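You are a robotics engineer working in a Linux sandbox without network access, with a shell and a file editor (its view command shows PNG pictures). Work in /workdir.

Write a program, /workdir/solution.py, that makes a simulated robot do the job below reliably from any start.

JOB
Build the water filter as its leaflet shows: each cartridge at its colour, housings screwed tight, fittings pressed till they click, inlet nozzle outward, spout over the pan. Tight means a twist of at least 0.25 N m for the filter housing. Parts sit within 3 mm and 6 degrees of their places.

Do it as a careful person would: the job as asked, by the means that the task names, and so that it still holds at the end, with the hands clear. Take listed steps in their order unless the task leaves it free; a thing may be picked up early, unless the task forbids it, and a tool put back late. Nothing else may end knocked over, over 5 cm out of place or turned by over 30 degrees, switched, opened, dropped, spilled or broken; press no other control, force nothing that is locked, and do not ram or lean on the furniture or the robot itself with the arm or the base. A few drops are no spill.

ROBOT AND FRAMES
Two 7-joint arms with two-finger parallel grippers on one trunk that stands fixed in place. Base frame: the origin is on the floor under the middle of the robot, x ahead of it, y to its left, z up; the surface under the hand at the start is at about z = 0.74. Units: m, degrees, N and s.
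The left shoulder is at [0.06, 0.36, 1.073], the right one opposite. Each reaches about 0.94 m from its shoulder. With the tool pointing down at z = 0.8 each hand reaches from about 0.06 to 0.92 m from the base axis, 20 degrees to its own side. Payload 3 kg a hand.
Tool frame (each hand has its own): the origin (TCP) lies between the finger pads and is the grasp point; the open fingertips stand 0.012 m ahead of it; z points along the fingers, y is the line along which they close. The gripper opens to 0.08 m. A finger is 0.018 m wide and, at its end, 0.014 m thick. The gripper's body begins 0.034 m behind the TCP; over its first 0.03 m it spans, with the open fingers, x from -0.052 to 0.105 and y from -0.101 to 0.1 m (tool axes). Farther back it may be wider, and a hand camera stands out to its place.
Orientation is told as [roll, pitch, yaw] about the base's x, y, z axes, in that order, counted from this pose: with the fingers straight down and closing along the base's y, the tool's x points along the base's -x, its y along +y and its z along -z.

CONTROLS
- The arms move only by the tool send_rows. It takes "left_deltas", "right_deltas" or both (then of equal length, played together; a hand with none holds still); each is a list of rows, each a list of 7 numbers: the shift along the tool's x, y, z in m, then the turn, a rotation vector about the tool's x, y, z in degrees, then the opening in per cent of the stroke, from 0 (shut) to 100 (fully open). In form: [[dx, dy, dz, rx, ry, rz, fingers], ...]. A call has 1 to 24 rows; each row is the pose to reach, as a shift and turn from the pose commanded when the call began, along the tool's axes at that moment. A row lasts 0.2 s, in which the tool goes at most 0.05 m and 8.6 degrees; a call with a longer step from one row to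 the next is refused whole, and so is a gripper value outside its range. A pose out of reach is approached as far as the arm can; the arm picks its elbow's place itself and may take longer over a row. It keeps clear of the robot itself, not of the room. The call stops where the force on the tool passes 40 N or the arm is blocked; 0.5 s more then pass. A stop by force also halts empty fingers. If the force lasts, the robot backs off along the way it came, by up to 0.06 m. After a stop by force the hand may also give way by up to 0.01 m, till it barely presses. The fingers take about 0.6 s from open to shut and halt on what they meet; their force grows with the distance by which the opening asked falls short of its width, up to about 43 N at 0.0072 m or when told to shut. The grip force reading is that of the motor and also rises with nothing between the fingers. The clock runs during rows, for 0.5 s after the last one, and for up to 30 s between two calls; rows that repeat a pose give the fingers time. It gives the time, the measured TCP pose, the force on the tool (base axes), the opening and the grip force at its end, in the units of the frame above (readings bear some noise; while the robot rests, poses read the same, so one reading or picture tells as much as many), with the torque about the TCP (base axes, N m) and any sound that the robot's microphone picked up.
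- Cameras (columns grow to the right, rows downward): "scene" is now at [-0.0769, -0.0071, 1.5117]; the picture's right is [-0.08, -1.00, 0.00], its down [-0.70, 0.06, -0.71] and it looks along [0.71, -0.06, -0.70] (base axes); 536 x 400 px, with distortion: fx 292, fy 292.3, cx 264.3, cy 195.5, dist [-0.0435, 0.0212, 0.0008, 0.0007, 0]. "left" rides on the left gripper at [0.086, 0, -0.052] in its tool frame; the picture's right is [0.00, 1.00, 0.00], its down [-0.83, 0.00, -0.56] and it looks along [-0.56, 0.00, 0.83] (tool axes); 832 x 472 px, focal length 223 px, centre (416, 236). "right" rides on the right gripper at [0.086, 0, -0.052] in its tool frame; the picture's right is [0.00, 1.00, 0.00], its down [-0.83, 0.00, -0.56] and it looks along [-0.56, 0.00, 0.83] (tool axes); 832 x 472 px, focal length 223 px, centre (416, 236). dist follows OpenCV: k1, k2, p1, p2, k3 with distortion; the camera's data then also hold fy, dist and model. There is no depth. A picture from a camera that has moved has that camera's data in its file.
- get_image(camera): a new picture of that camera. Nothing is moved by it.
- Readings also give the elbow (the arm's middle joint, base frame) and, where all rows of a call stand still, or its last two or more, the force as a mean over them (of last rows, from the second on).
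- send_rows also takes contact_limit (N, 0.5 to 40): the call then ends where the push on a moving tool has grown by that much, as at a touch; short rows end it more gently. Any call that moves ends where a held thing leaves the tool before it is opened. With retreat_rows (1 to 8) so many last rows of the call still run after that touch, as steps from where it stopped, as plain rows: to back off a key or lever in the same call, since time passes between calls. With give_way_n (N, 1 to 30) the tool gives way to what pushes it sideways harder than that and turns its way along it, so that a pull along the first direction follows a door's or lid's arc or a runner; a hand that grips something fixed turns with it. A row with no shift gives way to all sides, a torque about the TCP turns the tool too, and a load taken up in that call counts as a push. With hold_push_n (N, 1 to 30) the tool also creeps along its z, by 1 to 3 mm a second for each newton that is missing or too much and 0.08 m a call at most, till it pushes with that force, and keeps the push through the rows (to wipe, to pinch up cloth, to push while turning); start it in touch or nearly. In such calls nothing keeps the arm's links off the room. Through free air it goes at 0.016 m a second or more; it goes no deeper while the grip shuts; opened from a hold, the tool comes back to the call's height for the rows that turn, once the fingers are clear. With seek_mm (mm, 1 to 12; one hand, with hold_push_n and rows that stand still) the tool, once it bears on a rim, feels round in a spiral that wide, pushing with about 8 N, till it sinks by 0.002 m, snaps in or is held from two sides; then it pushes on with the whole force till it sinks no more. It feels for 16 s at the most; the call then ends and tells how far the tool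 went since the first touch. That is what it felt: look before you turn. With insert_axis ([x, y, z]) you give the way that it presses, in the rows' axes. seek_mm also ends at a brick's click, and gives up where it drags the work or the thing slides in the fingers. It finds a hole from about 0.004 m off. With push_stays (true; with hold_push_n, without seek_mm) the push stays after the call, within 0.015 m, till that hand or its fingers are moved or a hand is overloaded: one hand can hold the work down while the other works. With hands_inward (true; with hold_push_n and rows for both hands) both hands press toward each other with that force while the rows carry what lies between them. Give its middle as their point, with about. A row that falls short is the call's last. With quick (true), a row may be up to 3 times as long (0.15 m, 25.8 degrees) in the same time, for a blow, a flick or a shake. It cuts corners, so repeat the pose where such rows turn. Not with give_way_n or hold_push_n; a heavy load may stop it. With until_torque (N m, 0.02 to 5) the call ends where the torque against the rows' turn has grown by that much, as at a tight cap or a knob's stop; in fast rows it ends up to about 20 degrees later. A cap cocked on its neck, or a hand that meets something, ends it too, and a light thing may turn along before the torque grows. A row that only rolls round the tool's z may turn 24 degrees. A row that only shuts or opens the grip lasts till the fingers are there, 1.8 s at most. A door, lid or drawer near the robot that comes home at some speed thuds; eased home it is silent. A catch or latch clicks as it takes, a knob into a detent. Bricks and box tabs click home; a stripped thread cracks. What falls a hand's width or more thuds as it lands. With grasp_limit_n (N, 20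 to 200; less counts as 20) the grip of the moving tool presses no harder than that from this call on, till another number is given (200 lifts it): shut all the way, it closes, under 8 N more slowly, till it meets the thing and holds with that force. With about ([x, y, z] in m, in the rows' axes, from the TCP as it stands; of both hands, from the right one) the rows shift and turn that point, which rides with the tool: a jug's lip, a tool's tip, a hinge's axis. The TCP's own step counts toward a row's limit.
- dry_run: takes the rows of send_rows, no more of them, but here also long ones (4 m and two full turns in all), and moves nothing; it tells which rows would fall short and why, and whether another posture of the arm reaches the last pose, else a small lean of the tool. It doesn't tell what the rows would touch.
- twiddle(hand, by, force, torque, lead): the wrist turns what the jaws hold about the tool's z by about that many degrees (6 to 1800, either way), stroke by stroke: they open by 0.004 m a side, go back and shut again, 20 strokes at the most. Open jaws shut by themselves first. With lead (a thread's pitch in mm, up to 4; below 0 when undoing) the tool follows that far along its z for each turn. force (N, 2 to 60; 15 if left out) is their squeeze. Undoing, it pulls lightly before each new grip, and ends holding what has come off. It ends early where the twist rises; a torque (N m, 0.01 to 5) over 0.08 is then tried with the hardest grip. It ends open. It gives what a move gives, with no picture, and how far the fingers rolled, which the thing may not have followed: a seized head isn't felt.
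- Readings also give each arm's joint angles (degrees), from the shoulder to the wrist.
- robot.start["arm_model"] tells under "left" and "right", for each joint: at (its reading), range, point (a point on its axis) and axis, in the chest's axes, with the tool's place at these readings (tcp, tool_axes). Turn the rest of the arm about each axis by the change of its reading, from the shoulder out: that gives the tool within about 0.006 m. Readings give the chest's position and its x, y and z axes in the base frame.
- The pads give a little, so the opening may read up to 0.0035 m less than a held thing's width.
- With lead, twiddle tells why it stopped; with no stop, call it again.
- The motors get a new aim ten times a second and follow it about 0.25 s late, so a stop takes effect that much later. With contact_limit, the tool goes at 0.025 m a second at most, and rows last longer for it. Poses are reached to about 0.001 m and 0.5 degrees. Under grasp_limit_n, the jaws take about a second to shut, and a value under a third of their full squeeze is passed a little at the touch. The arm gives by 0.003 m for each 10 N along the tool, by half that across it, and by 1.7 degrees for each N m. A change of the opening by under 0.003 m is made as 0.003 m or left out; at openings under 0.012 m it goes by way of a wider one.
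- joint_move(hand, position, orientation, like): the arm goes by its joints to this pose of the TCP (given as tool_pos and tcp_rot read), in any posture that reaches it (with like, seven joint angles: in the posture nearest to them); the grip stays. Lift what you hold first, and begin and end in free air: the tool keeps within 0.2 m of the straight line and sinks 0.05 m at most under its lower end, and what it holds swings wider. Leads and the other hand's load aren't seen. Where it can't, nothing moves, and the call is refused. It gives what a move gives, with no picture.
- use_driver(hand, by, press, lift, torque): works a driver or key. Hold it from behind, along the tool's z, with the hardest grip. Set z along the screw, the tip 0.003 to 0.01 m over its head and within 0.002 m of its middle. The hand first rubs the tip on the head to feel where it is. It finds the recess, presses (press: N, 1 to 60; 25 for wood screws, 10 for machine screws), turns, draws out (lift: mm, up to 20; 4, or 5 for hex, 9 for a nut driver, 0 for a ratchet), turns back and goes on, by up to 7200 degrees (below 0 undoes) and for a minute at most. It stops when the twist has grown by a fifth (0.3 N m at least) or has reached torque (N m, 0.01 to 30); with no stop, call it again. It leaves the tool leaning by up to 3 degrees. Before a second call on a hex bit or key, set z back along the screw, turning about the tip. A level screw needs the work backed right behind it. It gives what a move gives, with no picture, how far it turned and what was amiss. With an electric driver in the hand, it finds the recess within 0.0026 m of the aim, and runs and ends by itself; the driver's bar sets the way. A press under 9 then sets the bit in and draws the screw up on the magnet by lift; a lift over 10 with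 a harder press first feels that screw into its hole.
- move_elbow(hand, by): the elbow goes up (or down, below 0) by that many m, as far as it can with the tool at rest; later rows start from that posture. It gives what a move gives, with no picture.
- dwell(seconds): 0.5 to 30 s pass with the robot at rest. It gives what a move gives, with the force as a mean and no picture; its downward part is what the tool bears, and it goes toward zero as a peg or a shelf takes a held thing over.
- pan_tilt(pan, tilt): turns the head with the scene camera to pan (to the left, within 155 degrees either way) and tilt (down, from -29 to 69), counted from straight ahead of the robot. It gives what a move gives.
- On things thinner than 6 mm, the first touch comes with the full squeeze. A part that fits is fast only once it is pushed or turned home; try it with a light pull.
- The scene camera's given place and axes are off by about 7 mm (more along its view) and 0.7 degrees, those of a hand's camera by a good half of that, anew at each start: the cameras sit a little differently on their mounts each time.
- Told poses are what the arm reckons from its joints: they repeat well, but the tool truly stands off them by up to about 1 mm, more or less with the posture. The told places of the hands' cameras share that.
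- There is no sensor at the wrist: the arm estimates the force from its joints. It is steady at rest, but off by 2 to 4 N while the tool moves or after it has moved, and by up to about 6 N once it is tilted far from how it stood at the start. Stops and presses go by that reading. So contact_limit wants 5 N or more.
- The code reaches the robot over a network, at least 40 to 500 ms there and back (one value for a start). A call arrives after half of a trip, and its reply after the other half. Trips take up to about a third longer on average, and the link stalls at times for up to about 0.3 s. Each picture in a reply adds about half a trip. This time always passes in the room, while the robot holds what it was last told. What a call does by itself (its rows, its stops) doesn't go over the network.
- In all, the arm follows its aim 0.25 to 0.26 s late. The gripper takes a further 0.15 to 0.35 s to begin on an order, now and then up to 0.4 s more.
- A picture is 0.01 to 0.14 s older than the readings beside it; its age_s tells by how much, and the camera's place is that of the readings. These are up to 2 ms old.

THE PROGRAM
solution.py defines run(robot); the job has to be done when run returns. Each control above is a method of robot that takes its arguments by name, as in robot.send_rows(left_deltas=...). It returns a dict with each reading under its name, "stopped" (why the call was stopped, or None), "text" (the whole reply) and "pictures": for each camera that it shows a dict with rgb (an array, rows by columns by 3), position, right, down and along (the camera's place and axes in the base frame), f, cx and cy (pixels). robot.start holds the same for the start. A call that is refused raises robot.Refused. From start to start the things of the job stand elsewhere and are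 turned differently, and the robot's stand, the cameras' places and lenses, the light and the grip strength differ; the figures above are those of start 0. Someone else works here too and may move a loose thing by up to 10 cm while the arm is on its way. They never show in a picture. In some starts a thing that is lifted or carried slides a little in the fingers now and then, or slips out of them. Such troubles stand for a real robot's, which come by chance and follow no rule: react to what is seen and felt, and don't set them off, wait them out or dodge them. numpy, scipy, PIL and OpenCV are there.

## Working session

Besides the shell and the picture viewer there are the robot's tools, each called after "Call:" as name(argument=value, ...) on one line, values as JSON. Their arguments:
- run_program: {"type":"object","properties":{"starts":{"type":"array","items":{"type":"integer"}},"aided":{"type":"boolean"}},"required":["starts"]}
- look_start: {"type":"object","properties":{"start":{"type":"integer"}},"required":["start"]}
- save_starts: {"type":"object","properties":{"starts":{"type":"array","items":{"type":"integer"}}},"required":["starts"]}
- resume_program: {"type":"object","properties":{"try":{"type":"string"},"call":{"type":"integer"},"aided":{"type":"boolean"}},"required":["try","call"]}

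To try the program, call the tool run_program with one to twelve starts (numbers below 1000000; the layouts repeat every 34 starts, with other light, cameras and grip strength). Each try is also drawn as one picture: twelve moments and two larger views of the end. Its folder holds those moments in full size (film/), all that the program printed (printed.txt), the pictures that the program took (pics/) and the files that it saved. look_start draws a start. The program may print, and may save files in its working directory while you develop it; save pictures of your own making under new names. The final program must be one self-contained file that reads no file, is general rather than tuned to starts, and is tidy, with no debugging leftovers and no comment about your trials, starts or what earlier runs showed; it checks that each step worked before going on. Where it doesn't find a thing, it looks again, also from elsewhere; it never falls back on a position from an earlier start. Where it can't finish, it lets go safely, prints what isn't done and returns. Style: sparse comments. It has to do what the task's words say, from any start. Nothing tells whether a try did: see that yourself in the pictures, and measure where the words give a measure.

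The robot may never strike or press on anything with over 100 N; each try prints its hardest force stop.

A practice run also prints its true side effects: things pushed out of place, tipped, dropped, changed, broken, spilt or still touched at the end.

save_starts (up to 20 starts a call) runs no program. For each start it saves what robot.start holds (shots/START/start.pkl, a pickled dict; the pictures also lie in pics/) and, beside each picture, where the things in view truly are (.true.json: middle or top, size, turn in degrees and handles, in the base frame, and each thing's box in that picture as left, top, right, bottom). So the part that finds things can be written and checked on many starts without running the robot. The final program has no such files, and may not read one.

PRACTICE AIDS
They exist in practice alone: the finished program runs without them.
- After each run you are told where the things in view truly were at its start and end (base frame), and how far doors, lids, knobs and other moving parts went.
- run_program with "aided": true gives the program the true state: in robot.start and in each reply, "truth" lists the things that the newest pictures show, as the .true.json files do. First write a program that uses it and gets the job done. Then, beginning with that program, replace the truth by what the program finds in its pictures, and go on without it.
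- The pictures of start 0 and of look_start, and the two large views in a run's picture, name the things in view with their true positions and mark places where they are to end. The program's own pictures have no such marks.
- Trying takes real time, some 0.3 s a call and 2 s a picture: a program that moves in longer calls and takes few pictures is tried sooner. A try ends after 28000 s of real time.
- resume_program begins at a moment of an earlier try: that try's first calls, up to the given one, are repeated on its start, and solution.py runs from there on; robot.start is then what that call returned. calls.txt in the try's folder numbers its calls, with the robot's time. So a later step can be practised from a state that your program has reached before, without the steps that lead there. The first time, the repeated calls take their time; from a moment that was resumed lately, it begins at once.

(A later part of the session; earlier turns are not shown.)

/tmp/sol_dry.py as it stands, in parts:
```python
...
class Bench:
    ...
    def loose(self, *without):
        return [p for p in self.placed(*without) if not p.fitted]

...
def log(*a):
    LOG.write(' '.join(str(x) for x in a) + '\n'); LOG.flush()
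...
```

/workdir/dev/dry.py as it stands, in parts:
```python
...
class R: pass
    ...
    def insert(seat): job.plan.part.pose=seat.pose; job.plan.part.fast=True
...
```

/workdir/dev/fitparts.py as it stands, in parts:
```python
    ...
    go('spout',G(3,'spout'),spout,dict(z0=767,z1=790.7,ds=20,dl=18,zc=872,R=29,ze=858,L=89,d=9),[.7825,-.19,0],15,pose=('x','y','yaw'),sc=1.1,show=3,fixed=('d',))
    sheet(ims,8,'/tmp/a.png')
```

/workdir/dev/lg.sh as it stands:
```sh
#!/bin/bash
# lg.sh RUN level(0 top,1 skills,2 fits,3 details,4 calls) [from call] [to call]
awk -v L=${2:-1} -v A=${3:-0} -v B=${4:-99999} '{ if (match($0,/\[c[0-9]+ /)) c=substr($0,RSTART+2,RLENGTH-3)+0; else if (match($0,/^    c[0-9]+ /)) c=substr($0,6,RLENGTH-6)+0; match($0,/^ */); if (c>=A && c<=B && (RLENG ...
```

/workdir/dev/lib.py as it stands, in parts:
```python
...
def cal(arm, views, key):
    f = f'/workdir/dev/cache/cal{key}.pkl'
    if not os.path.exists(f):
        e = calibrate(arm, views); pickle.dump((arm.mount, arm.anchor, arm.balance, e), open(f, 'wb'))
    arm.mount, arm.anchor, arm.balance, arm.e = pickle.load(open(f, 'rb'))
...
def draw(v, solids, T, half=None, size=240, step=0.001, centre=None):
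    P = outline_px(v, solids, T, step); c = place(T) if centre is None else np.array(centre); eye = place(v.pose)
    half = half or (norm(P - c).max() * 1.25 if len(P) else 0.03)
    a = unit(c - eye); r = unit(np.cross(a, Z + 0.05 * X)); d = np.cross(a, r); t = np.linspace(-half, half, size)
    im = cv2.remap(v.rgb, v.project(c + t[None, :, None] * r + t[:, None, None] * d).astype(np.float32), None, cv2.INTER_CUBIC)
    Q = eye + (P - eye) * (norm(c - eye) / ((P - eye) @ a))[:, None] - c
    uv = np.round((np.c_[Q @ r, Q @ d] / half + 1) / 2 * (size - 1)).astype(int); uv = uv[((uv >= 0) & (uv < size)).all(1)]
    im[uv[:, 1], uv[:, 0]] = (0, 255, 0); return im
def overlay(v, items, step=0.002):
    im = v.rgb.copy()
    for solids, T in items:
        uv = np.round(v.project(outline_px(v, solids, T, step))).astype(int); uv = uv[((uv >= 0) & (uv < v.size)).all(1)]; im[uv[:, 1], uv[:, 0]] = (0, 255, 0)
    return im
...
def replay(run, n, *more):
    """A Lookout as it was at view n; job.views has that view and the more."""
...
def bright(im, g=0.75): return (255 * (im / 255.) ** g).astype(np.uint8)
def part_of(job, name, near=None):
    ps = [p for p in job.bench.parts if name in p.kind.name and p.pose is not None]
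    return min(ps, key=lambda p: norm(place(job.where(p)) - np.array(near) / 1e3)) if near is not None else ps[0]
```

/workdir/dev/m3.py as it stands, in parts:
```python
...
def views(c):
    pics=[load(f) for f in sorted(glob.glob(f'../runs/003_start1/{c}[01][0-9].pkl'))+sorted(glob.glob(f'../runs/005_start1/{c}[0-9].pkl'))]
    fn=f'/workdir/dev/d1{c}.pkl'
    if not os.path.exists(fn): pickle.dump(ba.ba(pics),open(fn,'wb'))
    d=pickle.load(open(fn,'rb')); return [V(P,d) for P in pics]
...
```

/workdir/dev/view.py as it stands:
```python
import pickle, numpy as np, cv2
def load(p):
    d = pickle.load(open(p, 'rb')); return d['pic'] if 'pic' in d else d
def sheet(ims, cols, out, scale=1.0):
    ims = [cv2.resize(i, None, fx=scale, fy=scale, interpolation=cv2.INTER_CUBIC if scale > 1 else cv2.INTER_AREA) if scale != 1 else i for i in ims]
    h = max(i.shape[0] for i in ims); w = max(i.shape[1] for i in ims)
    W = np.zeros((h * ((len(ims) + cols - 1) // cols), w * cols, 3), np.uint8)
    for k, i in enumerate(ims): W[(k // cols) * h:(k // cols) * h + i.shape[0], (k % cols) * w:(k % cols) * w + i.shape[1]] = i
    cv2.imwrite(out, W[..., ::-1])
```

Call:
run_program(starts=[5,14,3])

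```text
start 5: the program ran to its end; ended at 1532 s after 656 calls; force stops 0; side effects: none; picture: runs/020_start5/film.png
truly, at the start (base frame, m): sealing ring middle [0.583, 0.285, 0.76], turned -90.0 degrees; sediment cartridge middle [0.668, 0.242, 0.796], turned -90.0 degrees; sealing ring middle [0.583, 0.195, 0.76], turned -90.0 degrees; carbon cartridge middle [0.653, 0.191, 0.796], turned -144.0 degrees; sealing ring middle [0.678, -0.42, 0.76], turned -90.0 degrees; mineral cartridge middle [0.668, 0.31, 0.796], turned -90.0 degrees; inlet sieve middle [0.82, -0.412, 0.753], turned 40.0 degrees; drip pan middle [0.565, -0.298, 0.758], turned -169.0 degrees; drip grid middle [0.478, -0.386, 0.752], turned -160.0 degrees; spout collar middle [0.763, -0.385, 0.762], turned -90.0 degrees; filter housing middle [0.838, 0.343, 0.767], turned 13.0 degrees; filter housing middle [0.769, 0.234, 0.775], turned 0.0 degrees; filter housing middle [0.798, 0.149, 0.775], turned 0.0 degrees; link tube middle [0.82, 0.073, 0.752], turned 176.0 degrees; link tube middle [0.819, -0.048, 0.752], turned -58.0 degrees; inlet elbow middle [0.779, -0.457, 0.76], turned -13.0 degrees
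truly, at the end (base frame, m): sealing ring middle [0.583, 0.285, 0.76], turned -90.0 degrees; sediment cartridge middle [0.299, -0.272, 0.788], turned -27.0 degrees; sealing ring middle [0.467, 0.185, 0.742], turned -31.0 degrees; carbon cartridge middle [0.399, 0.425, 0.788], turned -100.0 degrees; sealing ring middle [0.678, -0.42, 0.76], turned -90.0 degrees; mineral cartridge middle [0.397, -0.415, 0.788], turned 174.0 degrees; inlet sieve middle [0.578, 0.095, 0.792], turned 95.0 degrees; drip pan middle [0.469, -0.176, 0.749], turned -150.0 degrees; drip grid middle [0.478, -0.386, 0.752], turned -160.0 degrees; spout collar middle [0.763, -0.385, 0.762], turned -90.0 degrees; filter housing middle [0.468, 0.063, 0.8], turned -24.0 degrees; filter housing middle [0.468, 0.365, 0.8], turned 39.0 degrees; filter housing middle [0.396, 0.244, 0.8], turned 25.0 degrees; link tube middle [0.798, 0.115, 0.764], turned 100.0 degrees; link tube middle [0.578, 0.037, 0.798], turned 90.0 degrees; inlet elbow middle [0.779, -0.457, 0.76], turned -13.0 degrees
cut short

start 14: the program ran to its end; ended at 2924 s after 1669 calls; force stops 0; side effects: none; picture: runs/020_start14/film.png
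truly, at the start (base frame, m): sealing ring middle [0.583, 0.285, 0.76], turned -90.0 degrees; sediment cartridge middle [0.701, 0.242, 0.796], turned -62.0 degrees; sealing ring middle [0.583, 0.195, 0.76], turned -90.0 degrees; carbon cartridge middle [0.681, 0.17, 0.796], turned 163.0 degrees; sealing ring middle [0.678, -0.42, 0.76], turned -90.0 degrees; mineral cartridge middle [0.717, 0.306, 0.796], turned -113.0 degrees; inlet sieve middle [0.819, -0.322, 0.753], turned 7.0 degrees; drip pan middle [0.512, -0.331, 0.754], turned 134.0 degrees; drip grid middle [0.477, -0.176, 0.752], turned -73.0 degrees; spout collar middle [0.763, -0.385, 0.762], turned -90.0 degrees; filter housing middle [0.788, 0.308, 0.776], turned 0.0 degrees; filter housing middle [0.79, 0.21, 0.775], turned 0.0 degrees; filter housing middle [0.765, 0.134, 0.809], turned -90.0 degrees; link tube middle [0.804, -0.066, 0.754], turned -155.0 degrees; link tube middle [0.822, -0.002, 0.752], turned -162.0 degrees; inlet elbow middle [0.623, -0.272, 0.76], turned 13.0 degrees
truly, at the end (base frame, m): sediment cartridge middle [0.67, 0.07, 0.838], turned -83.0 degrees; carbon cartridge middle [0.669, -0.014, 0.838], turned 170.0 degrees; sealing ring middle [0.67, -0.015, 0.781], turned -31.0 degrees; mineral cartridge middle [0.669, -0.1, 0.838], turned -143.0 degrees; drip pan middle [0.59, -0.188, 0.788], turned 90.0 degrees; drip grid middle [0.59, -0.189, 0.795], turned -91.0 degrees; spout collar middle [0.673, -0.189, 0.783], turned -60.0 degrees; filter housing middle [0.669, -0.1, 0.843], turned 41.0 degrees; filter housing middle [0.67, -0.015, 0.843], turned 22.0 degrees; filter housing middle [0.67, 0.07, 0.843], turned 81.0 degrees; link tube middle [0.58, -0.028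, 0.798], turned 90.0 degrees; link tube middle [0.58, 0.038, 0.798], turned 90.0 degrees; inlet elbow middle [0.581, 0.105, 0.799], turned -90.0 degrees; flush stopper middle [0.579, -0.078, 0.795], turned -107.0 degrees; tap knob middle [0.579, -0.12, 0.811], turned -27.0 degrees; filter spout middle [0.633, -0.189, 0.86], turned -91.0 degrees

start 3: the program ran to its end; ended at 1357 s after 814 calls; force stops 0; side effects: none; picture: runs/020_start3/film.png
truly, at the start (base frame, m): sealing ring middle [0.583, 0.335, 0.76], turned -90.0 degrees; sediment cartridge middle [0.678, 0.279, 0.796], turned 88.0 degrees; sealing ring middle [0.583, 0.245, 0.76], turned -90.0 degrees; carbon cartridge middle [0.668, 0.224, 0.796], turned -90.0 degrees; sealing ring middle [0.678, -0.37, 0.76], turned -90.0 degrees; mineral cartridge middle [0.668, 0.36, 0.796], turned -90.0 degrees; inlet sieve middle [0.735, -0.272, 0.762], turned -149.0 degrees; drip pan middle [0.437, -0.148, 0.749], turned 105.0 degrees; drip grid middle [0.531, -0.348, 0.757], turned 180.0 degrees; spout collar middle [0.763, -0.335, 0.762], turned -90.0 degrees; filter housing middle [0.734, 0.38, 0.775], turned 90.0 degrees; filter housing middle [0.759, 0.255, 0.776], turned 0.0 degrees; filter housing middle [0.765, 0.184, 0.809], turned -90.0 degrees; link tube middle [0.833, 0.034, 0.747], turned -103.0 degrees; link tube middle [0.747, 0.003, 0.756], turned 103.0 degrees; inlet elbow middle [0.819, -0.393, 0.754], turned -7.0 degrees
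truly, at the end (base frame, m): sealing ring middle [0.583, 0.335, 0.76], turned -90.0 degrees; sediment cartridge middle [0.678, 0.279, 0.796], turned 88.0 degrees; sealing ring middle [0.583, 0.245, 0.76], turned -90.0 degrees; carbon cartridge middle [0.668, 0.224, 0.796], turned -90.0 degrees; sealing ring middle [0.678, -0.371, 0.76], turned -90.0 degrees; mineral cartridge middle [0.668, 0.36, 0.796], turned -90.0 degrees; drip pan middle [0.437, -0.148, 0.749], turned 105.0 degrees; drip grid middle [0.531, -0.348, 0.757], turned 180.0 degrees; spout collar middle [0.761, -0.335, 0.762], turned -89.0 degrees; filter housing middle [0.734, 0.38, 0.775], turned 90.0 degrees; filter housing middle [0.759, 0.255, 0.776], turned 0.0 degrees; filter housing middle [0.765, 0.184, 0.809], turned -90.0 degrees; link tube middle [0.578, 0.021, 0.798], turned 90.0 degrees; link tube middle [0.578, 0.087, 0.798], turned 90.0 degrees; inlet elbow middle [0.812, -0.42, 0.752], turned -3.0 degrees; flush stopper middle [0.578, -0.029, 0.795], turned -175.0 degrees
cut short
```

```bash
cd /workdir; cat /tmp/d1.txt | cut -c1-600; cat > dev/sum.sh <<'E'
#!/bin/bash
# compact story of a run: one line per seat
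awk '/^ TAKE/ {printf " %s:%s(%s)", substr($2,1,1), ($3 ~ /sediment|carbon|mineral|link|spout/ && $4 !~ /collar/ ? substr($3,1,5) : substr($4,1,5)), $(NF-3); next}
/^ PRESS/ {printf " P"} /^ SCREW/ {printf " SCR"} /^ SEARCH/ {printf " SEARCH"} /^ MAKE_ROOM/ {printf " MR"}
/^ TROUBLE/ {s=$0; sub(/ TROUBLE (the )?/,"",s); printf " <%s>", substr(s,1,44)}
/^DONE/ {s=$0; sub(/DONE [a-z]+ /,"",s); sub(/ t[0-9.]+ r.*/,"",s); gsub(/ +/," ",s); print " => " s}
/^(MISSING|CUT|END|Traceback|[A-Za-z]*Error)/ {print}' /workdir/runs/$1/log.txt | sed 's/(\[/(/g'
E
chmod +x dev/sum.sh; for s in 14 5 3; do dev/sum.sh 020_start$s; done
```

```text
#2 done 20 moves 26 166s F:link 13r 11/23, D:link 3r 22/67, S:housi 4l 32/60, F:link 11l 15/15, S:link 7l 45/45, D:link 1r 0/0, D:sieve 2r 16/15, F:stopp 12r 16/15, D:stopp 4l 15/75, D:valve 4l 8/82, F:elbow 11r 2/16, D:elbow 3l 52/38, D:colla 5r 15/15, D:knob 1r 1/0, D:pan 1r 2/0, D:ring 6l 0/0, D:ring 7l 0/0, D:ring 7l 0/0, D:grid 2r 0/0, D:sedim 1l 0/0, D:carbo 1l 1/0, D:miner 1l 1/0, D:housi 1l 0/0, D:housi 1r 0/0, D:housi 2l 21/67, D:spout 1r 4/4
#3 done 19 moves 25 105s D:link 5l 0/90, S:link 8l 16/75, D:link 1r 0/0, D:sieve 2r 3/0, F:spout 8r 60/30, F:stopp 11r 10/10, D:stopp 4l 30/60, F:valve 10l 3/0, D:valve 4l 45/45, F:elbow 12r 6/0, D:elbow 4l 52/38, D:colla 5r 15/15, D:knob 1r 1/0, D:pan 1r 1/0, D:ring 7l 0/0, D:ring 7r 0/0, D:ring 7l 0/0, D:grid 2r 12/0, D:sedim 0l 0/0, D:carbo 1l 1/0, D:miner 1l 1/0, D:housi 1l 0/0, D:housi 3l 30/60, D:housi 2l 36/53, STUCK
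#0 done 20 moves 28 147s F:link 12r 22/22, D:link 4l 15/75, F:link 14r 30/45, S:link 6l 53/38, D:link 0r 0/0, D:sieve 2r 2/0, F:stopp 11r 8/7, D:stopp 5l 45/45, F:valve 13r 7/8, D:valve 4l 30/60, F:elbow 12r 12/53, S:elbow 7r 30/60, D:elbow 1r 0/0, D:colla 6r 15/15, D:knob 1r 1/0, D:pan 1r 1/0, D:ring 7r 0/0, D:ring 7r 0/0, S:ring 11l 0/0, D:ring 6r 0/0, D:grid 1r 0/0, D:sedim 1l 0/0, D:carbo 1l 1/0, D:miner 1l 13/15, D:housi 1l 0/0, D:housi 3l 28/60, D:housi 2l 23/67, D:spout 1r 4/4
#4 done 20 moves 26 120s D:link 7r 8/82, F:link 11l 1/0, S:link 8r 22/67, D:link 0l 0/0, D:sieve 2r 2/0, F:stopp 13r 19/19, D:stopp 4l 22/67, F:valve 11l 18/18, D:valve 4l 23/67, F:elbow 11r 1/16, D:elbow 3l 52/38, D:colla 5r 15/15, D:knob 1r 15/15, D:pan 1r 1/0, D:ring 7l 0/0, D:ring 7l 0/0, D:ring 7r 0/0, D:grid 1l 0/0, D:sedim 0l 0/0, D:carbo 1l 1/0, D:miner 1l 1/0, D:housi 3l 23/67, D:housi 3l 29/60, F:housi 13l 21/21, D:housi 2l 52/38, D:spout 1r 4/4
#10 done 20 moves 24 100s D:link 2l 1/0, F:link 13l 24/22, S:link 8r 22/67, D:link 0r 0/0, D:sieve 4r 32/30, F:stopp 12l 5/0, D:stopp 4l 15/75, F:valve 15r 6/6, D:valve 4l 30/60, D:elbow 1r 15/15, D:colla 5r 15/15, D:knob 1r 1/0, D:pan 1r 0/0, D:ring 7l 0/0, D:ring 7r 0/0, D:ring 7l 0/0, D:grid 1r 0/0, D:sedim 0l 0/0, D:carbo 1l 1/0, D:miner 1l 2/0, D:housi 1l 0/0, D:housi 3l 29/60, D:housi 4l 25/75, D:spout 1r 4/4
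#8 done 20 moves 26 120s F:link 13l 8/8, D:link 4r 15/75, F:spout 8r 60/30, F:link 10r 1/0, S:link 9l 8/82, D:link 0r 0/0, D:sieve 2r 2/0, D:stopp 6r 40/53, F:valve 11r 26/26, D:valve 4l 30/60, F:elbow 10r 0/15, D:elbow 3l 52/38, D:colla 5r 15/15, D:knob 1r 2/0, D:pan 2r 9/0, D:ring 7l 0/0, D:ring 7r 0/0, D:ring 7r 0/0, D:grid 2r 3/0, D:sedim 0l 0/0, D:carbo 1l 1/0, D:miner 1l 1/0, D:housi 1l 0/0, D:housi 1l 0/0, D:housi 3l 28/67, D:spout 2r 37/53
#15 done 20 moves 24 82s D:link 1l 5/0, F:link 10l 1/0, S:link 8l 15/75, D:link 0l 0/0, D:sieve 2l 2/0, F:stopp 12l 21/21, D:stopp 4l 30/60, F:valve 12l 4/4, D:valve 4r 7/82, D:elbow 1r 16/15, D:colla 6r 15/15, D:knob 2r 15/15, D:pan 1l 0/0, D:ring 7l 0/0, D:ring 7l 0/0, D:ring 7r 0/0, D:grid 2r 0/0, D:sedim 0l 0/0, D:carbo 1l 1/0, D:miner 1l 1/0, D:housi 1l 0/0, D:housi 4l 22/75, D:housi 4l 19/82, D:spout 1r 11/11
MISSING [] [c40 t53.9 r113 u47]
 f:link(c40) d:link(c72) P => tube off [0. 0. 0.9] turn 0.1 [c132
 f:link(c132) <fingers have missed the link tube> f:link(c150) <link tube lies otherwise than it seemed> f:link(c173) s:link(c202) d:link(c236) P => tube off [0.2 0.2 0.7] turn 0.3 [c284
 d:sieve(c284) => sieve off [ 0.6 -0.1 1. ] turn 1.0 [c316
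 MR f:spout(c316) f:stopp(c349) <flush stopper lies otherwise than it seemed> f:stopp(c372) d:stopp(c407) P => stopper off [ 0.2 -0.2 -0.1] turn 2.5 [c461
 f:valve(c461) d:valve(c494) P P d:valve(c578) P => valve off [ 0.1 0.2 -0.4] turn 0.8 [c645
 s:elbow(c645) d:elbow(c678) => elbow off [ 0.1 -0.3 -0.2] turn 0.4 [c712
 d:colla(c712) => collar off [-0.7 -1. 1.8] turn 2.2 [c749
 d:knob(c749) => knob off [-0.3 -0.1 0. ] turn 1.1 [c779
 d:pan(c779) => pan off [0. 0.1 0.1] turn 0.5 [c815
 d:ring(c815) P P => ring off [1.2 0.4 1.3] turn 1.1 [c877
 d:ring(c877) P P MR s:housi(c938) MR s:carbo(c971) MR s:housi(c1002) => ring off [ 0.5 -0.9 2.8] turn 0.4 [c1039
 d:ring(c1039) => ring off [-0.6 0.4 0.8] turn 1.4 [c1076
 d:grid(c1076) => grid off [-0.2 -0.3 2.3] turn 0.4 [c1109
 d:sedim(c1109) => cartridge off [-1.3 -0.1 1.4] turn 0.2 [c1144
 d:carbo(c1144) => cartridge off [0. 0.1 1.7] turn 0.5 [c1179
 d:miner(c1179) => cartridge off [-0.4 -0. 1.5] turn 0.3 [c1217
 d:housi(c1217) SCR => housing off [-0.3 0.8 0.6] turn 0.9 [c1265
 d:housi(c1265) <things have been moved> SEARCH d:housi(c1283) <things have been moved> SEARCH d:housi(c1304) <things have been moved> SEARCH d:housi(c1325) <things have been moved> SEARCH d:housi(c1346) <things have been moved> SEARCH d:housi(c1367) SCR => housing off [-0.2 -0.4 0.5] turn 0.7 [c1420
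 d:housi(c1420) SCR => housing off [-0.9 -0.3 0.4] turn 0.9 [c1474
 d:spout(c1474) d:spout(c1506) <spout lies otherwise than it seemed> d:spout(c1523) <part slipped out of the fingers> SEARCH f:spout(c1550) <spout lies otherwise than it seemed> f:spout(c1570) <part slipped out of the fingers> SEARCH d:spout(c1602) d:spout(c1635) => off [ 0.7 0.2 -0.5] turn 0.6 [c1667
END [c1669 t2923.4 r3048 u1272]
MISSING [] [c71 t129.8 r153 u54]
 f:link(c71) d:link(c105) P => tube off [-0.2 0.3 1.4] turn 0.2 [c159
 MR s:housi(c159) f:link(c194) <part slipped out of the fingers> SEARCH MR s:housi(c226) MR f:stopp(c261) MR s:carbo(c294) MR s:sedim(c323) <arm was stopped on its way: None> SEARCH <arm was stopped on its way: None> SEARCH <joint_move was refused: it found no way ther> SEARCH MR s:housi(c380) MR s:ring(c413) MR s:miner(c445) <part slipped out of the fingers> SEARCH MR s:miner(c476) MR s:pan(c509) MR <link tube can't be got at> SEARCH d:sieve(c552) => sieve off [-0.2 -0.5 0.7] turn 2.8 [c587
 MR <link tube can't be got at> SEARCH MR <link tube can't be got at> SEARCH MR <link tube can't be got at> SEARCH MR <link tube can't be got at> SEARCH MR <link tube can't be got at> SEARCH MR <link tube can't be got at> SEARCH MR <link tube can't be got at>CUT SHORT
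END [c655 t1531.5 r1765 u955]
MISSING [] [c40 t56.8 r134 u60]
 d:link(c40) P => tube off [-0.1 0.2 0.7] turn 0.4 [c93
 s:link(c93) d:link(c128) P => tube off [-0. 0.1 1.3] turn 0.1 [c174
 d:sieve(c174) d:sieve(c214) => sieve off [-0.5 0.3 -1. ] turn 0.3 [c252
 MR f:spout(c252) <spout isn't where it was> SEARCH f:stopp(c281) d:stopp(c315) <flush stopper isn't where it was> SEARCH P => stopper off [0.1 0.7 0.1] turn 4.2 [c533
 f:valve(c533) d:valve(c565) P => valve off [-0.4 0.3 -0.1] turn 0.5 [c632
 f:elbow(c632) <fingers have missed the inlet elbow> f:elbow(c651) <fingers have missed the inlet elbow> f:elbow(c667) <fingers have missed the inlet elbow> f:elbow(c683) <fingers have missed the inlet elbow> f:elbow(c699) <fingers have missed the inlet elbow> f:elbow(c715) <fingers have missed the inlet elbow> f:elbow(c731) <fingers have missed the inlet elbow> f:elbow(c747) <fingers have missed the inlet elbow> f:elbow(c763) <fingers have missed the inlet elbow> f:elbow(c779) <fingers have missed the inlet elbow> f:elbow(c796) <inlet elbow lies otherwise than it seemed>CUT SHORT
END [c814 t1356.5 r1017 u235]
```

View /workdir/runs/020_start14/film.png

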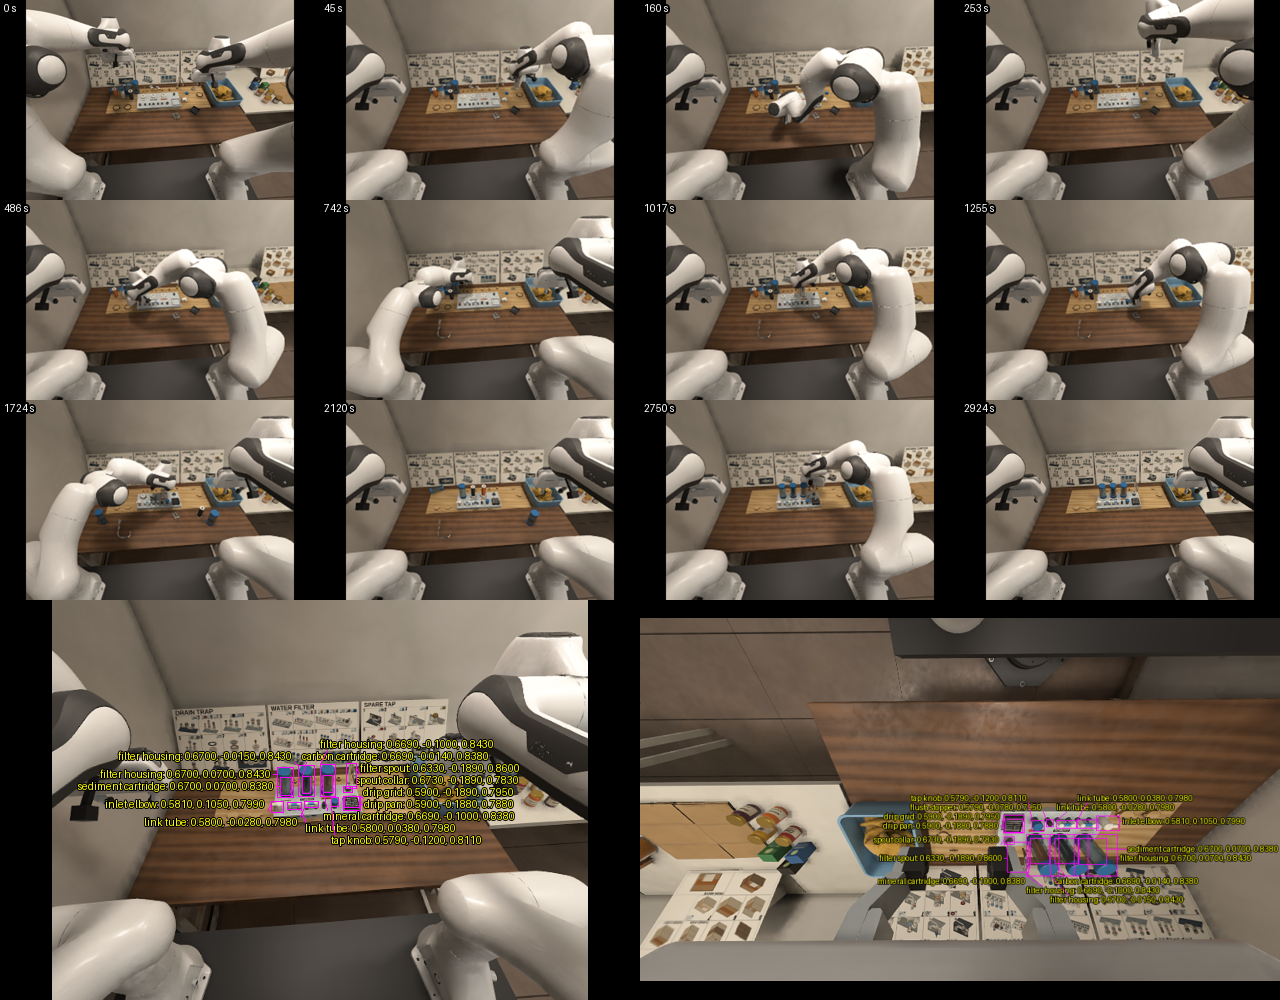

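```bash
cd /workdir; W=175 dev/lg.sh 020_start3 4 632 668 | grep -vE 'joint|dwell|audit|==' | tail -32 | cut -c1-150 | grep -vE "send_  p.*gap=(4|5)[0-9]\.. $"; W=175 dev/lg.sh 020_start3 2 252 282 | grep -E 'LOCATE|FOUND'; W=175 dev/lg.sh 020_start3 3 335 360 | grep -E 'LOCATE|INHAND|lower'; grep -E 'FOUND flush' runs/020_start3/log.txt
```

```text
    c646 1058.5 r send_ {'contact_limit': 9} p=(204.2 -388.3 761.9) F=[0.0, -0.0, 1.0] gap=49.9 
    c647 1060.2 r send_ {'contact_limit': 7} p=(204.3 -388.3 757.6) F=[-0.0, 1.0, 1.0] gap=49.9 
 TROUBLE the fingers have missed the inlet elbow
 RECOVER  [c649 t1063.4 r821 u170]
    c650 1065.8 r send_ {'contact_limit': 9} p=(204.1 -388.2 780.8) F=[1.0, -0.0, -0.0] gap=49.9 
  plan direct inlet elbow (199.1 -390.7 754.0) tilt 88  none 0.8s
  plan stand inlet elbow (199.1 -390.7 754.0) tilt 88  none 0.6s
  plan fetch inlet elbow (199.1 -390.7 754.0) tilt 88  6.2 r w40+10 lean 6 3.8s
 TAKE fetch inlet elbow 14.2 r w40+10 lean 6 tcp (4.0 -5.3 -3.3) [c651 t1068.1 r828 u174]
  LOCATE v[123, 124] inlet elbow (199.1 -390.7 754.0) -> (199.2 -391.3 753.9) tilt 89 turn 0.4 q 0.77 e 0.67 f 0.98 s 2.3 lead 0.55
    c662 1085.8 r send_ {'contact_limit': 9} p=(205.3 -388.7 761.3) F=[1.0, 0.0, 0.0] gap=49.9 
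    c663 1087.5 r send_ {'contact_limit': 7} p=(205.2 -388.9 757.2) F=[2.0, 0.0, 1.0] gap=49.9 
 TROUBLE the fingers have missed the inlet elbow
 RECOVER  [c665 t1090.4 r838 u175]
    c666 1093.2 r send_ {'contact_limit': 9} p=(205.4 -388.8 784.1) F=[-1.0, -0.0, -1.0] gap=49.9 
  plan direct inlet elbow (199.2 -391.3 753.9) tilt 89  none 0.7s
  plan stand inlet elbow (199.2 -391.3 753.9) tilt 89  none 0.9s
  plan fetch inlet elbow (199.2 -391.3 753.9) tilt 89  7.6 r w40+10 lean 6 4.0s
 TAKE fetch inlet elbow 15.6 r w40+10 lean 6 tcp (4.0 -4.4 -2.8) [c667 t1095.5 r846 u180]
  LOCATE v[46, 47] spout (152.5 -186.0 832.9) -> LOST q 0.37 e 0.32 f 0.17 s 2.3 lead 0.21
  FOUND spout (127.8 -284.9 758.5) tilt 90 az -110 least 0.58 last q 0.61 e 0.51 f 0.81 s 3.8 lead 0.58
  INHAND v59 (-7.3 0.2 8.8) d [-0.3 -0.2 -0.3] r [-0.  -1.9 -0.3] #15 q 0.00 e 0.50 f -0.47 s 0.9 lead 1.00
   lower 6 N -> -0.0 clicks 1 xy [ 0.1 -0. ]
  LOCATE v[60, 61] flush stopper (-49.9 -24.1 794.6) -> LOST q 0.00 e 0.64 f -0.18 s 1.9 lead 0.18
  FOUND flush stopper (219.7 -146.8 747.8) tilt 90 az -99 least 0.6 last q 0.76 e 0.66 f 0.47 s 9.4 lead 0.36
  FOUND flush stopper (-49.5 -25.3 796.9) tilt 0 az 132 least 0.58 last q 0.71 e 0.62 f 0.37 s 2.6 lead 0.13
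```

```bash
cd /workdir; W=160 dev/lg.sh 020_start14 3 515 645 | grep -E 'LOCATE|INHAND|lower|PRESS|carried'; W=160 dev/lg.sh 020_start14 3 830 940 | grep -E 'LOCATE|INHAND|lower|PRESS|carried';  W=200 dev/lg.sh 020_start14 3 1265 1290 | grep -E 'audit|FOUND|TAKE'
```

```text
  carried to (-50.0 -66.0 797.5) tilt 0 lean 67 [c516 t813.8 r637 u126]
  INHAND v87 (1.0 -0.0 7.0) d [-0.  -0.  -0.2] r [0.  0.1 0.1] #0 q 0.74 e 0.64 f 0.93 s 0.7 lead 1.00
   lower 6 N -> 6.0 clicks 1 xy [-0.2  0.4]
   lower 10 N -> 5.9 clicks 1 xy [-0.3  0.3]
   lower 10 N -> 6.1 clicks 1 xy [0.3 0.6]
   lower 10 N -> 5.9 clicks 1 xy [0.1 0.3]
   lower 10 N -> 5.9 clicks 1 xy [0.3 0.1]
   lower 10 N -> 6.0 clicks 1 xy [-0.  -0.1]
   lower 10 N -> 6.2 clicks 1 xy [0.5 0.2]
  LOCATE v[88, 89] tap valve (-51.2 -66.8 803.5) -> (-53.1 -67.1 806.4) tilt 9 turn 3.5 q 0.73 e 0.69 f 0.16 s 1.8 lead 0.57
 PRESS tap valve [c547 t856.1 r679 u128]
   lower 20 N -> 16.7 clicks 1 xy [ 2.4 -2.4]
   lower 27 N -> 16.4 clicks 1 xy [ 3.6 -3.3]
   lower 34 N -> 16.6 clicks 1 xy [ 4.8 -4.1]
  LOCATE v[91, 92] tap valve (-50.0 -66.0 814.1) -> (-51.6 -68.4 802.8) tilt 11 turn 11.3 q 0.84 e 0.74 f 0.89 s 1.6 lead 0.48
 PRESS tap valve [c563 t881.0 r698 u129]
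   lower 20 N -> 16.2 clicks 1 xy [ 3. -2.]
   lower 27 N -> 16.4 clicks 1 xy [ 4.7 -3.6]
   lower 34 N -> 16.5 clicks 1 xy [ 7. -5.]
  LOCATE v[94, 95] tap valve (-50.0 -66.0 814.0) -> (-49.4 -69.1 802.8) tilt 12 turn 11.7 q 0.79 e 0.69 f 0.88 s 1.6 lead 0.42
  LOCATE v[96, 97] tap valve (-49.4 -69.1 802.8) -> (-49.4 -69.3 802.6) tilt 10 turn 2.7 q 0.81 e 0.71 f 0.86 s 1.6 lead 0.35
  INHAND v98 (0.1 -0.0 3.5) d [-0.1 -0.1  0. ] r [-0. -0.  0.] #0 q 0.60 e 0.50 f 0.77 s 1.0 lead 1.00
  carried to (-50.0 -66.0 797.5) tilt 0 lean 1 [c598 t937.4 r743 u136]
  INHAND v99 (0.0 -0.1 3.5) d [-0.1  0.1  0. ] r [ 0.  -0.1 -0. ] #0 q 0.64 e 0.54 f 0.89 s 1.0 lead 1.00
   lower 6 N -> 7.3 clicks 2 xy [ 0.  -0.1]
   lower 12 N -> 4.1 clicks 2 xy [-0.1  0. ]
   lower 20 N -> 3.3 clicks 2 xy [-0.1  0.1]
   lower 20 N -> 3.3 clicks 2 xy [-0.1 -0.3]
   lower 20 N -> 3.7 clicks 2 xy [-0.   0.5]
   lower 20 N -> 3.2 clicks 2 xy [ 0.1 -0.3]
   lower 20 N -> 3.9 clicks 2 xy [0.  0.5]
   lower 20 N -> 3.7 clicks 2 xy [ 0.3 -1. ]
   lower 20 N -> 3.7 clicks 2 xy [ 0.4 -1. ]
   lower 27 N -> 3.8 clicks 2 xy [ 0.4 -0.9]
   lower 34 N -> 4.0 clicks 2 xy [ 0.4 -0.8]
  LOCATE v[100, 101] tap valve (-49.8 -64.8 801.4) -> (-50.3 -65.0 803.0) tilt 3 turn 4.3 q 0.76 e 0.66 f 0.92 s 2.2 lead 0.52
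 PRESS tap valve [c631 t996.0 r805 u137]
   lower 20 N -> 3.8 clicks 2 xy [0.7 0.5]
   lower 27 N -> -0.2 clicks 3 xy [-0.1 -0.4]
  LOCATE v[103, 104] tap valve (-50.0 -66.0 797.3) -> (-49.9 -65.8 797.1) tilt 1 turn 0.8 q 0.75 e 0.65 f 0.93 s 1.8 lead 0.43
  INHAND v136 (0.2 23.6 10.7) d [0.7 0.5 0.8] r [ 0.  1. -0.] #2 q 0.42 e 0.35 f 0.26 s 1.0 lead 1.00
  carried to (40.0 125.0 809.5) tilt 0 lean 2 [c837 t1307.2 r1038 u182]
  INHAND v137 (0.9 24.1 11.5) d [ 0.2  0.2 -0.1] r [ 0.   0.4 -0. ] #0 q 0.51 e 0.41 f 0.49 s 1.0 lead 1.00
   lower 5 N -> 12.3 clicks 1 xy [0.1 0. ]
  LOCATE v[138, 139] sealing ring (40.0 125.0 784.5) -> (40.8 126.1 784.0) tilt 1 turn 1.5 q 0.71 e 0.61 f 0.93 s 2.0 lead 1.00
 PRESS sealing ring [c850 t1323.8 r1054 u183]
   lower 10 N -> 0.7 clicks 1 xy [ 0.5 -0.2]
  LOCATE v[141, 142] sealing ring (40.0 125.0 782.2) -> (41.0 126.0 783.7) tilt 2 turn 1.9 q 0.59 e 0.49 f 0.94 s 1.7 lead 1.00
 PRESS sealing ring [c863 t1340.8 r1064 u184]
   lower 10 N -> 0.7 clicks 1 xy [0.1 0.2]
  LOCATE v[144, 145] sealing ring (40.0 125.0 782.2) -> (41.2 125.4 782.8) tilt 1 turn 1.1 q 0.57 e 0.47 f 0.95 s 1.7 lead 1.00
  LOCATE v[146, 147] sealing ring (50.1 -364.8 760.0) -> (48.9 -365.4 762.4) tilt 1 turn 0.8 q 0.65 e 0.55 f 0.70 s 2.7 lead 1.00
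   lower 5 N -> -2.1 clicks 5 xy [ 0.5 -0.3]
  INHAND v148 (0.2 -23.6 10.7) d [ 0.8 -0.6  0. ] r [ 0.  -0.3 -0. ] #0 q 0.59 e 0.49 f 0.44 s 1.0 lead 1.00
  carried to (40.0 40.0 809.5) tilt 0 lean 0 [c899 t1395.3 r1100 u192]
  INHAND v149 (1.0 -24.2 10.7) d [ 0.  -0.2  0.1] r [-0.   0.1  0. ] #0 q 0.61 e 0.51 f 0.74 s 1.0 lead 1.00
   lower 5 N -> 11.9 clicks 5 xy [-0. -0.]
  LOCATE v[150, 151] sealing ring (40.0 40.0 784.5) -> (40.7 39.4 784.0) tilt 1 turn 0.5 q 0.75 e 0.65 f 0.96 s 1.9 lead 1.00
 PRESS sealing ring [c912 t1411.8 r1114 u193]
   lower 10 N -> 0.6 clicks 5 xy [0.1 0.1]
  LOCATE v[153, 154] sealing ring (40.0 40.0 782.1) -> (38.7 37.5 785.7) tilt 2 turn 2.4 q 0.67 e 0.57 f 0.91 s 1.2 lead 1.00
 PRESS sealing ring [c925 t1428.6 r1125 u194]
   lower 10 N -> 0.6 clicks 5 xy [ 0.1 -0.1]
  LOCATE v[156, 157] sealing ring (40.0 40.0 782.1) -> (40.5 39.1 784.3) tilt 0 turn 0.4 q 0.82 e 0.72 f 0.95 s 2.4 lead 1.00
 TAKE direct filter housing 1.2 r w51+16 lean 0 tcp (0.0 0.0 35.4) [c1265 t2103.5 r2431 u1137]
   audit v212 filt 0.66/0.89/1.3 filt 0.03/-0.93/0.7 spou 0.60/0.36/1.1
  FOUND filter housing (157.0 363.2 776.6) tilt 90 az 110 least 0.58 last q 0.72 e 0.62 f 0.84 s 2.7 lead 0.20
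 TAKE direct filter housing 1.2 r w51+16 lean 0 tcp (0.0 0.0 35.4) [c1283 t2141.9 r2459 u1149]
   audit v216 filt 0.64/0.89/1.3 filt 0.08/-0.94/0.8 spou 0.54/0.41/1.1
```

```bash
cd /workdir; W=175 dev/lg.sh 020_start3 4 632 800 | grep -B2 'TROUBLE the fing' | grep -E '^    c' | awk 'NR%2==1 {printf "%s ", $NF}'; echo;  W=175 dev/lg.sh 020_start3 2 632 800 | grep -E 'TAKE' | cut -c25-80 | tr '\n' '|'; echo; W=175 dev/lg.sh 020_start14 4 144 150 | tail -7;  W=190 dev/lg.sh 020_start14 3 1474 1669 | grep -vE '  plan|^==|audit|register|RECOVER' | cut -c1-150 | uniq | grep -v 'lower 6 N -> [789]'; W=330 dev/lg.sh 020_start5 2 194 380 | grep -E '! |FOUND link|refused'
cat > /tmp/t.py <<'E'
import sys; sys.path.insert(0,'/workdir/dev')
from lib import *
j=replay('020_start14',212); v=j.views[0]
a=overlay(v,[(p.kind.seen,p.pose) for p in j.bench.loose()])
j=replay('020_start3',124); v=j.views[0]; p=part_of(j,'elbow')
b=bright(draw(v,p.kind.seen,p.pose,size=472,half=0.06))
cv2.imwrite('/tmp/a.png',np.hstack([a,b])[...,::-1])
E
python /tmp/t.py
```

```text
gap=44.7 gap=44.7 gap=44.7 gap=44.7 gap=44.7 gap=44.7 gap=44.7 gap=44.7 gap=44.4 gap=0.0 
12.3 r w40+10 lean 7 tcp (4.0 -4.4 -2.8) [c632 t1029.3 r|14.2 r w40+10 lean 6 tcp (4.0 -5.3 -3.3) [c651 t1068.1 r|15.6 r w40+10 lean 6 tcp (4.0 -4.4 -2.8) [c667 t1095.5 r|17.0 r w40+16 lean 5 tcp (4.0 -5.3 -3.3) [c683 t1123.6 r|18.6 r w40+16 lean 5 tcp (6.0 -4.4 -2.8) [c699 t1151.5 r|20.1 r w40+16 lean 5 tcp (6.0 -4.4 -2.8) [c715 t1178.5 r|21.1 r w40+16 lean 8 tcp (6.0 -1.8 -1.0) [c731 t1206.3 r|23.3 r w40+16 lean 5 tcp (8.0 -4.3 -2.9) [c747 t1234.1 r|24.7 r w40+16 lean 5 tcp (8.0 -3.4 -2.4) [c763 t1263.0 r|15.9 r w27+16 lean 17 tcp (7.7 -8.0 -19.2) [c779 t1291.0|26.5 r w40+16 lean 6 tcp (8.0 0.1 -0.4) [c796 t1324.2 r9|
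    c149 244.8 r send_ {'contact_limit': 9} p=(169.4 0.8 776.8) F=[1.0, 0.0, 1.0] gap=61.1 
    c150 247.1 r send_  p=(169.4 0.3 929.6) F=[-0.0, 2.0, 2.0] gap=61.1 
== link tube (-50.0 26.0 797.7) [c150 t247.1 r239 u66]
  plan direct link tube (176.2 -11.4 753.9) tilt 71  none 0.2s
  plan stand link tube (176.2 -11.4 753.9) tilt 71  none 0.2s
  plan fetch link tube (176.2 -11.4 753.9) tilt 71  10.1 l w51+6 lean 29 3.0s
 TAKE fetch link tube 18.1 l w51+6 lean 29 tcp (-6.9 3.6 13.8) [c150 t247.1 r242 u69]
DONE filter housing off [-0.9 -0.3  0.4] turn 0.9 [c1474 t2619.1 r2822 u1213]
 TAKE direct spout 3.6 r w10+16 lean 33 tcp (0.0 -8.0 -14.7) [c1474 t2619.1 r2823 u1214]
  LOCATE v[250, 251] spout (-228.6 299.1 748.4) -> (-232.6 296.7 749.5) tilt 90 turn 2.9 q 0.57 e 0.47 f 0.73 s 1.8 lead 0.40
  INHAND v252 (-17.0 0.0 -1.5) d [-0.3  0.1  0. ] r [ 0.1  0.2 -0. ] #0 q 0.52 e 0.42 f 0.64 s 0.7 lead 1.00
 INSERT spout [c1489 t2639.6 r2834 u1216]
  carried to (45.0 -135.0 864.6) tilt 0 lean 57 [c1493 t2650.0 r2840 u1217]
  INHAND v253 (-17.2 0.1 -1.5) d [ 0.2 -0.8  0.2] r [0.2 1.  1.1] #15 q 0.63 e 0.53 f 0.47 s 0.7 lead 1.00
   lower 6 N -> 1.0 clicks 5 xy [ 0.3 -0.2]
  LOCATE v[254, 255] spout (45.4 -135.2 865.6) -> (44.5 -145.3 871.2) tilt 3 turn 2.9 q 0.42 e 0.32 f 0.49 s 2.2 lead 0.54
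 TAKE direct spout 0.9 r w10+16 lean 6 tcp (-1.6 0.0 43.1) [c1506 t2667.6 r2858 u1222]
  LOCATE v[256, 257] spout (44.5 -145.3 871.2) -> (62.7 -138.5 870.8) tilt 13 turn 11.3 q 0.47 e 0.37 f 0.54 s 1.9 lead 0.31
  LOCATE v[256, 257, 258, 259] spout (62.7 -138.5 870.8) -> (36.3 -134.9 855.8) tilt 8 turn 5.8 q 0.54 e 0.44 f 0.62 s 4.1 lead 0.75
 TROUBLE the spout lies otherwise than it seemed
 TAKE direct spout 0.9 r w10+16 lean 12 tcp (-2.0 0.0 45.1) [c1523 t2693.7 r2877 u1229]
  LOCATE v[260, 261] spout (36.3 -134.9 855.8) -> (35.2 -135.4 861.4) tilt 1 turn 7.7 q 0.61 e 0.51 f 0.64 s 1.5 lead 0.33
    c1538 2718.5 r send_  p=(32.9 -134.9 947.1) F=[-1.0, -2.0, 1.0] gap=0.0 ! ['stopped in row 2 (right hand): the held thing left the tool']
 TROUBLE the part slipped out of the fingers
 SEARCH spout [c1538 t2718.5 r2891 u1230]
  FOUND spout (53.4 -98.8 788.5) tilt 90 az 151 least 0.58 last q 0.67 e 0.57 f 0.46 s 2.4 lead 0.18
 TAKE fetch spout 11.2 r w10+16 lean 7 tcp (0.0 -8.0 -33.8) [c1550 t2733.4 r2905 u1237]
  LOCATE v[265, 266] spout (53.4 -98.8 788.5) -> (55.4 -99.5 788.2) tilt 95 turn 26.1 q 0.57 e 0.47 f 0.48 s 1.9 lead 0.38
  LOCATE v[265, 266, 267, 268] spout (55.4 -99.5 788.2) -> (53.2 -98.6 786.0) tilt 92 turn 2.9 q 0.59 e 0.49 f 0.53 s 4.9 lead 0.89
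 TROUBLE the spout lies otherwise than it seemed
 TAKE fetch spout 13.6 r w10+24 lean 31 tcp (0.0 -8.0 -33.8) [c1570 t2766.9 r2926 u1244]
  LOCATE v[269, 270] spout (53.2 -98.6 786.0) -> (54.8 -98.4 786.2) tilt 92 turn 2.0 q 0.66 e 0.56 f 0.40 s 2.1 lead 0.68
  INHAND v271 (-28.3 0.0 20.3) d [1.6 0.2 4.9] r [-0.1  0.4 -0. ] #6 q 0.59 e 0.49 f 0.60 s 0.6 lead 1.00
 SET_DOWN  [c1588 t2790.4 r2941 u1246]
    c1591 2797.4 r joint  p=(-194.2 -298.6 860.7) F=[-1.0, -2.0, 1.0] gap=0.0 dq=3 ! ['heard: thud', 'stopped (right hand): the held thing left the to
 trouble in set_down the part slipped out of the fingers
 TROUBLE the part slipped out of the fingers
 SEARCH spout [c1592 t2798.9 r2947 u1247]
  FOUND spout (-225.5 -301.3 749.5) tilt 90 az -173 least 0.47 last q 0.54 e 0.44 f 0.68 s 4.2 lead 0.99
 TAKE direct spout 3.6 r w10+16 lean 8 tcp (0.0 -6.0 4.4) [c1602 t2810.6 r2965 u1259]
  LOCATE v[275, 276] spout (-225.5 -301.3 749.5) -> (-225.9 -302.0 749.5) tilt 90 turn 0.1 q 0.54 e 0.44 f 0.82 s 3.1 lead 1.00
  INHAND v277 (-3.6 0.0 7.1) d [ 0.1  0.1 -0.6] r [ 0.4 -0.9  0. ] #0 q 0.50 e 0.40 f 0.58 s 2.0 lead 1.00
 INSERT spout [c1618 t2840.7 r2980 u1261]
  carried to (45.0 -135.0 864.6) tilt 0 lean 83 [c1622 t2851.0 r2987 u1261]
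  INHAND v278 (-3.5 0.1 6.4) d [-0.8  0.3 -1.2] r [0.1 0.6 0.5] #1 q 0.48 e 0.39 f 0.35 s 2.1 lead 1.00
   lower 6 N -> 0.4 clicks 5 xy [ 0.4 -0.3]
  LOCATE v[279, 280] spout (45.4 -135.3 865.0) -> (42.4 -134.6 864.0) tilt 2 turn 3.5 q 0.67 e 0.57 f 0.58 s 2.7 lead 0.95
 TAKE direct spout 0.8 r w10+16 lean 1 tcp (0.4 0.0 43.5) [c1635 t2868.9 r3006 u1266]
  LOCATE v[281, 282] spout (42.4 -134.6 864.0) -> (43.0 -134.0 867.4) tilt 0 turn 2.3 q 0.73 e 0.63 f 0.56 s 1.6 lead 0.49
  INHAND v283 (0.7 0.0 43.7) d [ 0.6 -0.   0.2] r [ 0.3  1.1 -0.1] #0 q 0.49 e 0.39 f 0.39 s 0.9 lead 1.00
 INSERT spout [c1653 t2896.8 r3023 u1269]
  carried to (45.0 -135.0 864.6) tilt 0 lean 3 [c1654 t2898.9 r3024 u1269]
  INHAND v284 (1.3 -0.0 44.0) d [0.2 0.1 0.2] r [-0.   0.5 -0. ] #0 q 0.55 e 0.47 f 0.32 s 0.8 lead 1.00
   lower 6 N -> 2.4 clicks 5 xy [0.4 0.6]
   lower 20 N -> 0.9 clicks 6 xy [ 1.7 -0.1]
  LOCATE v[285, 286] spout (46.8 -135.0 865.4) -> (45.7 -134.8 864.1) tilt 1 turn 0.6 q 0.65 e 0.55 f 0.52 s 2.0 lead 0.68
DONE spout off [ 0.7  0.2 -0.5] turn 0.6 [c1667 t2917.5 r3046 u1271]
END [c1669 t2923.4 r3048 u1272]
    c215 384.4 l send_  p=(174.6 129.9 859.5) F=[0.0, -1.0, -2.0] gap=0.0 ! ['stopped in row 3 (left hand): the held thing left the tool']
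  FOUND link tube (169.9 170.1 764.4) tilt 180 az 27 least 0.58 last q 0.91 e 0.81 f 0.89 s 3.0 lead 0.83
    c344 695.3 l send_  p=(-330.7 -216.7 968.0) F=[1.0, -0.0, -1.0] gap=30.4 ! ['left hand out of reach, approached as far as the arm can: row 3 (row 3: the arm would meet the other arm; short by 0.009 m and 0.0 degrees)']
    c347 698.9 l send_  p=(-330.9 -216.3 968.0) F=[1.0, -0.0, 0.0] gap=30.4 ! ['left hand out of reach, approached as far as the arm can: row 2 (row 2: the arm would meet the other arm; short by 0.019 m and 0.0 degrees)']
    c363 731.8 l send_  p=(-500.3 -97.7 1076.8) F=[-0.0, 0.0, -1.0] gap=56.6 ! ['left hand out of reach, approached as far as the arm can: row 7 (row 7: the arm would meet the other arm; short by 0.018 m and 0.0 degrees)']
 TROUBLE joint_move was refused: it found no way there; nothing moved
```

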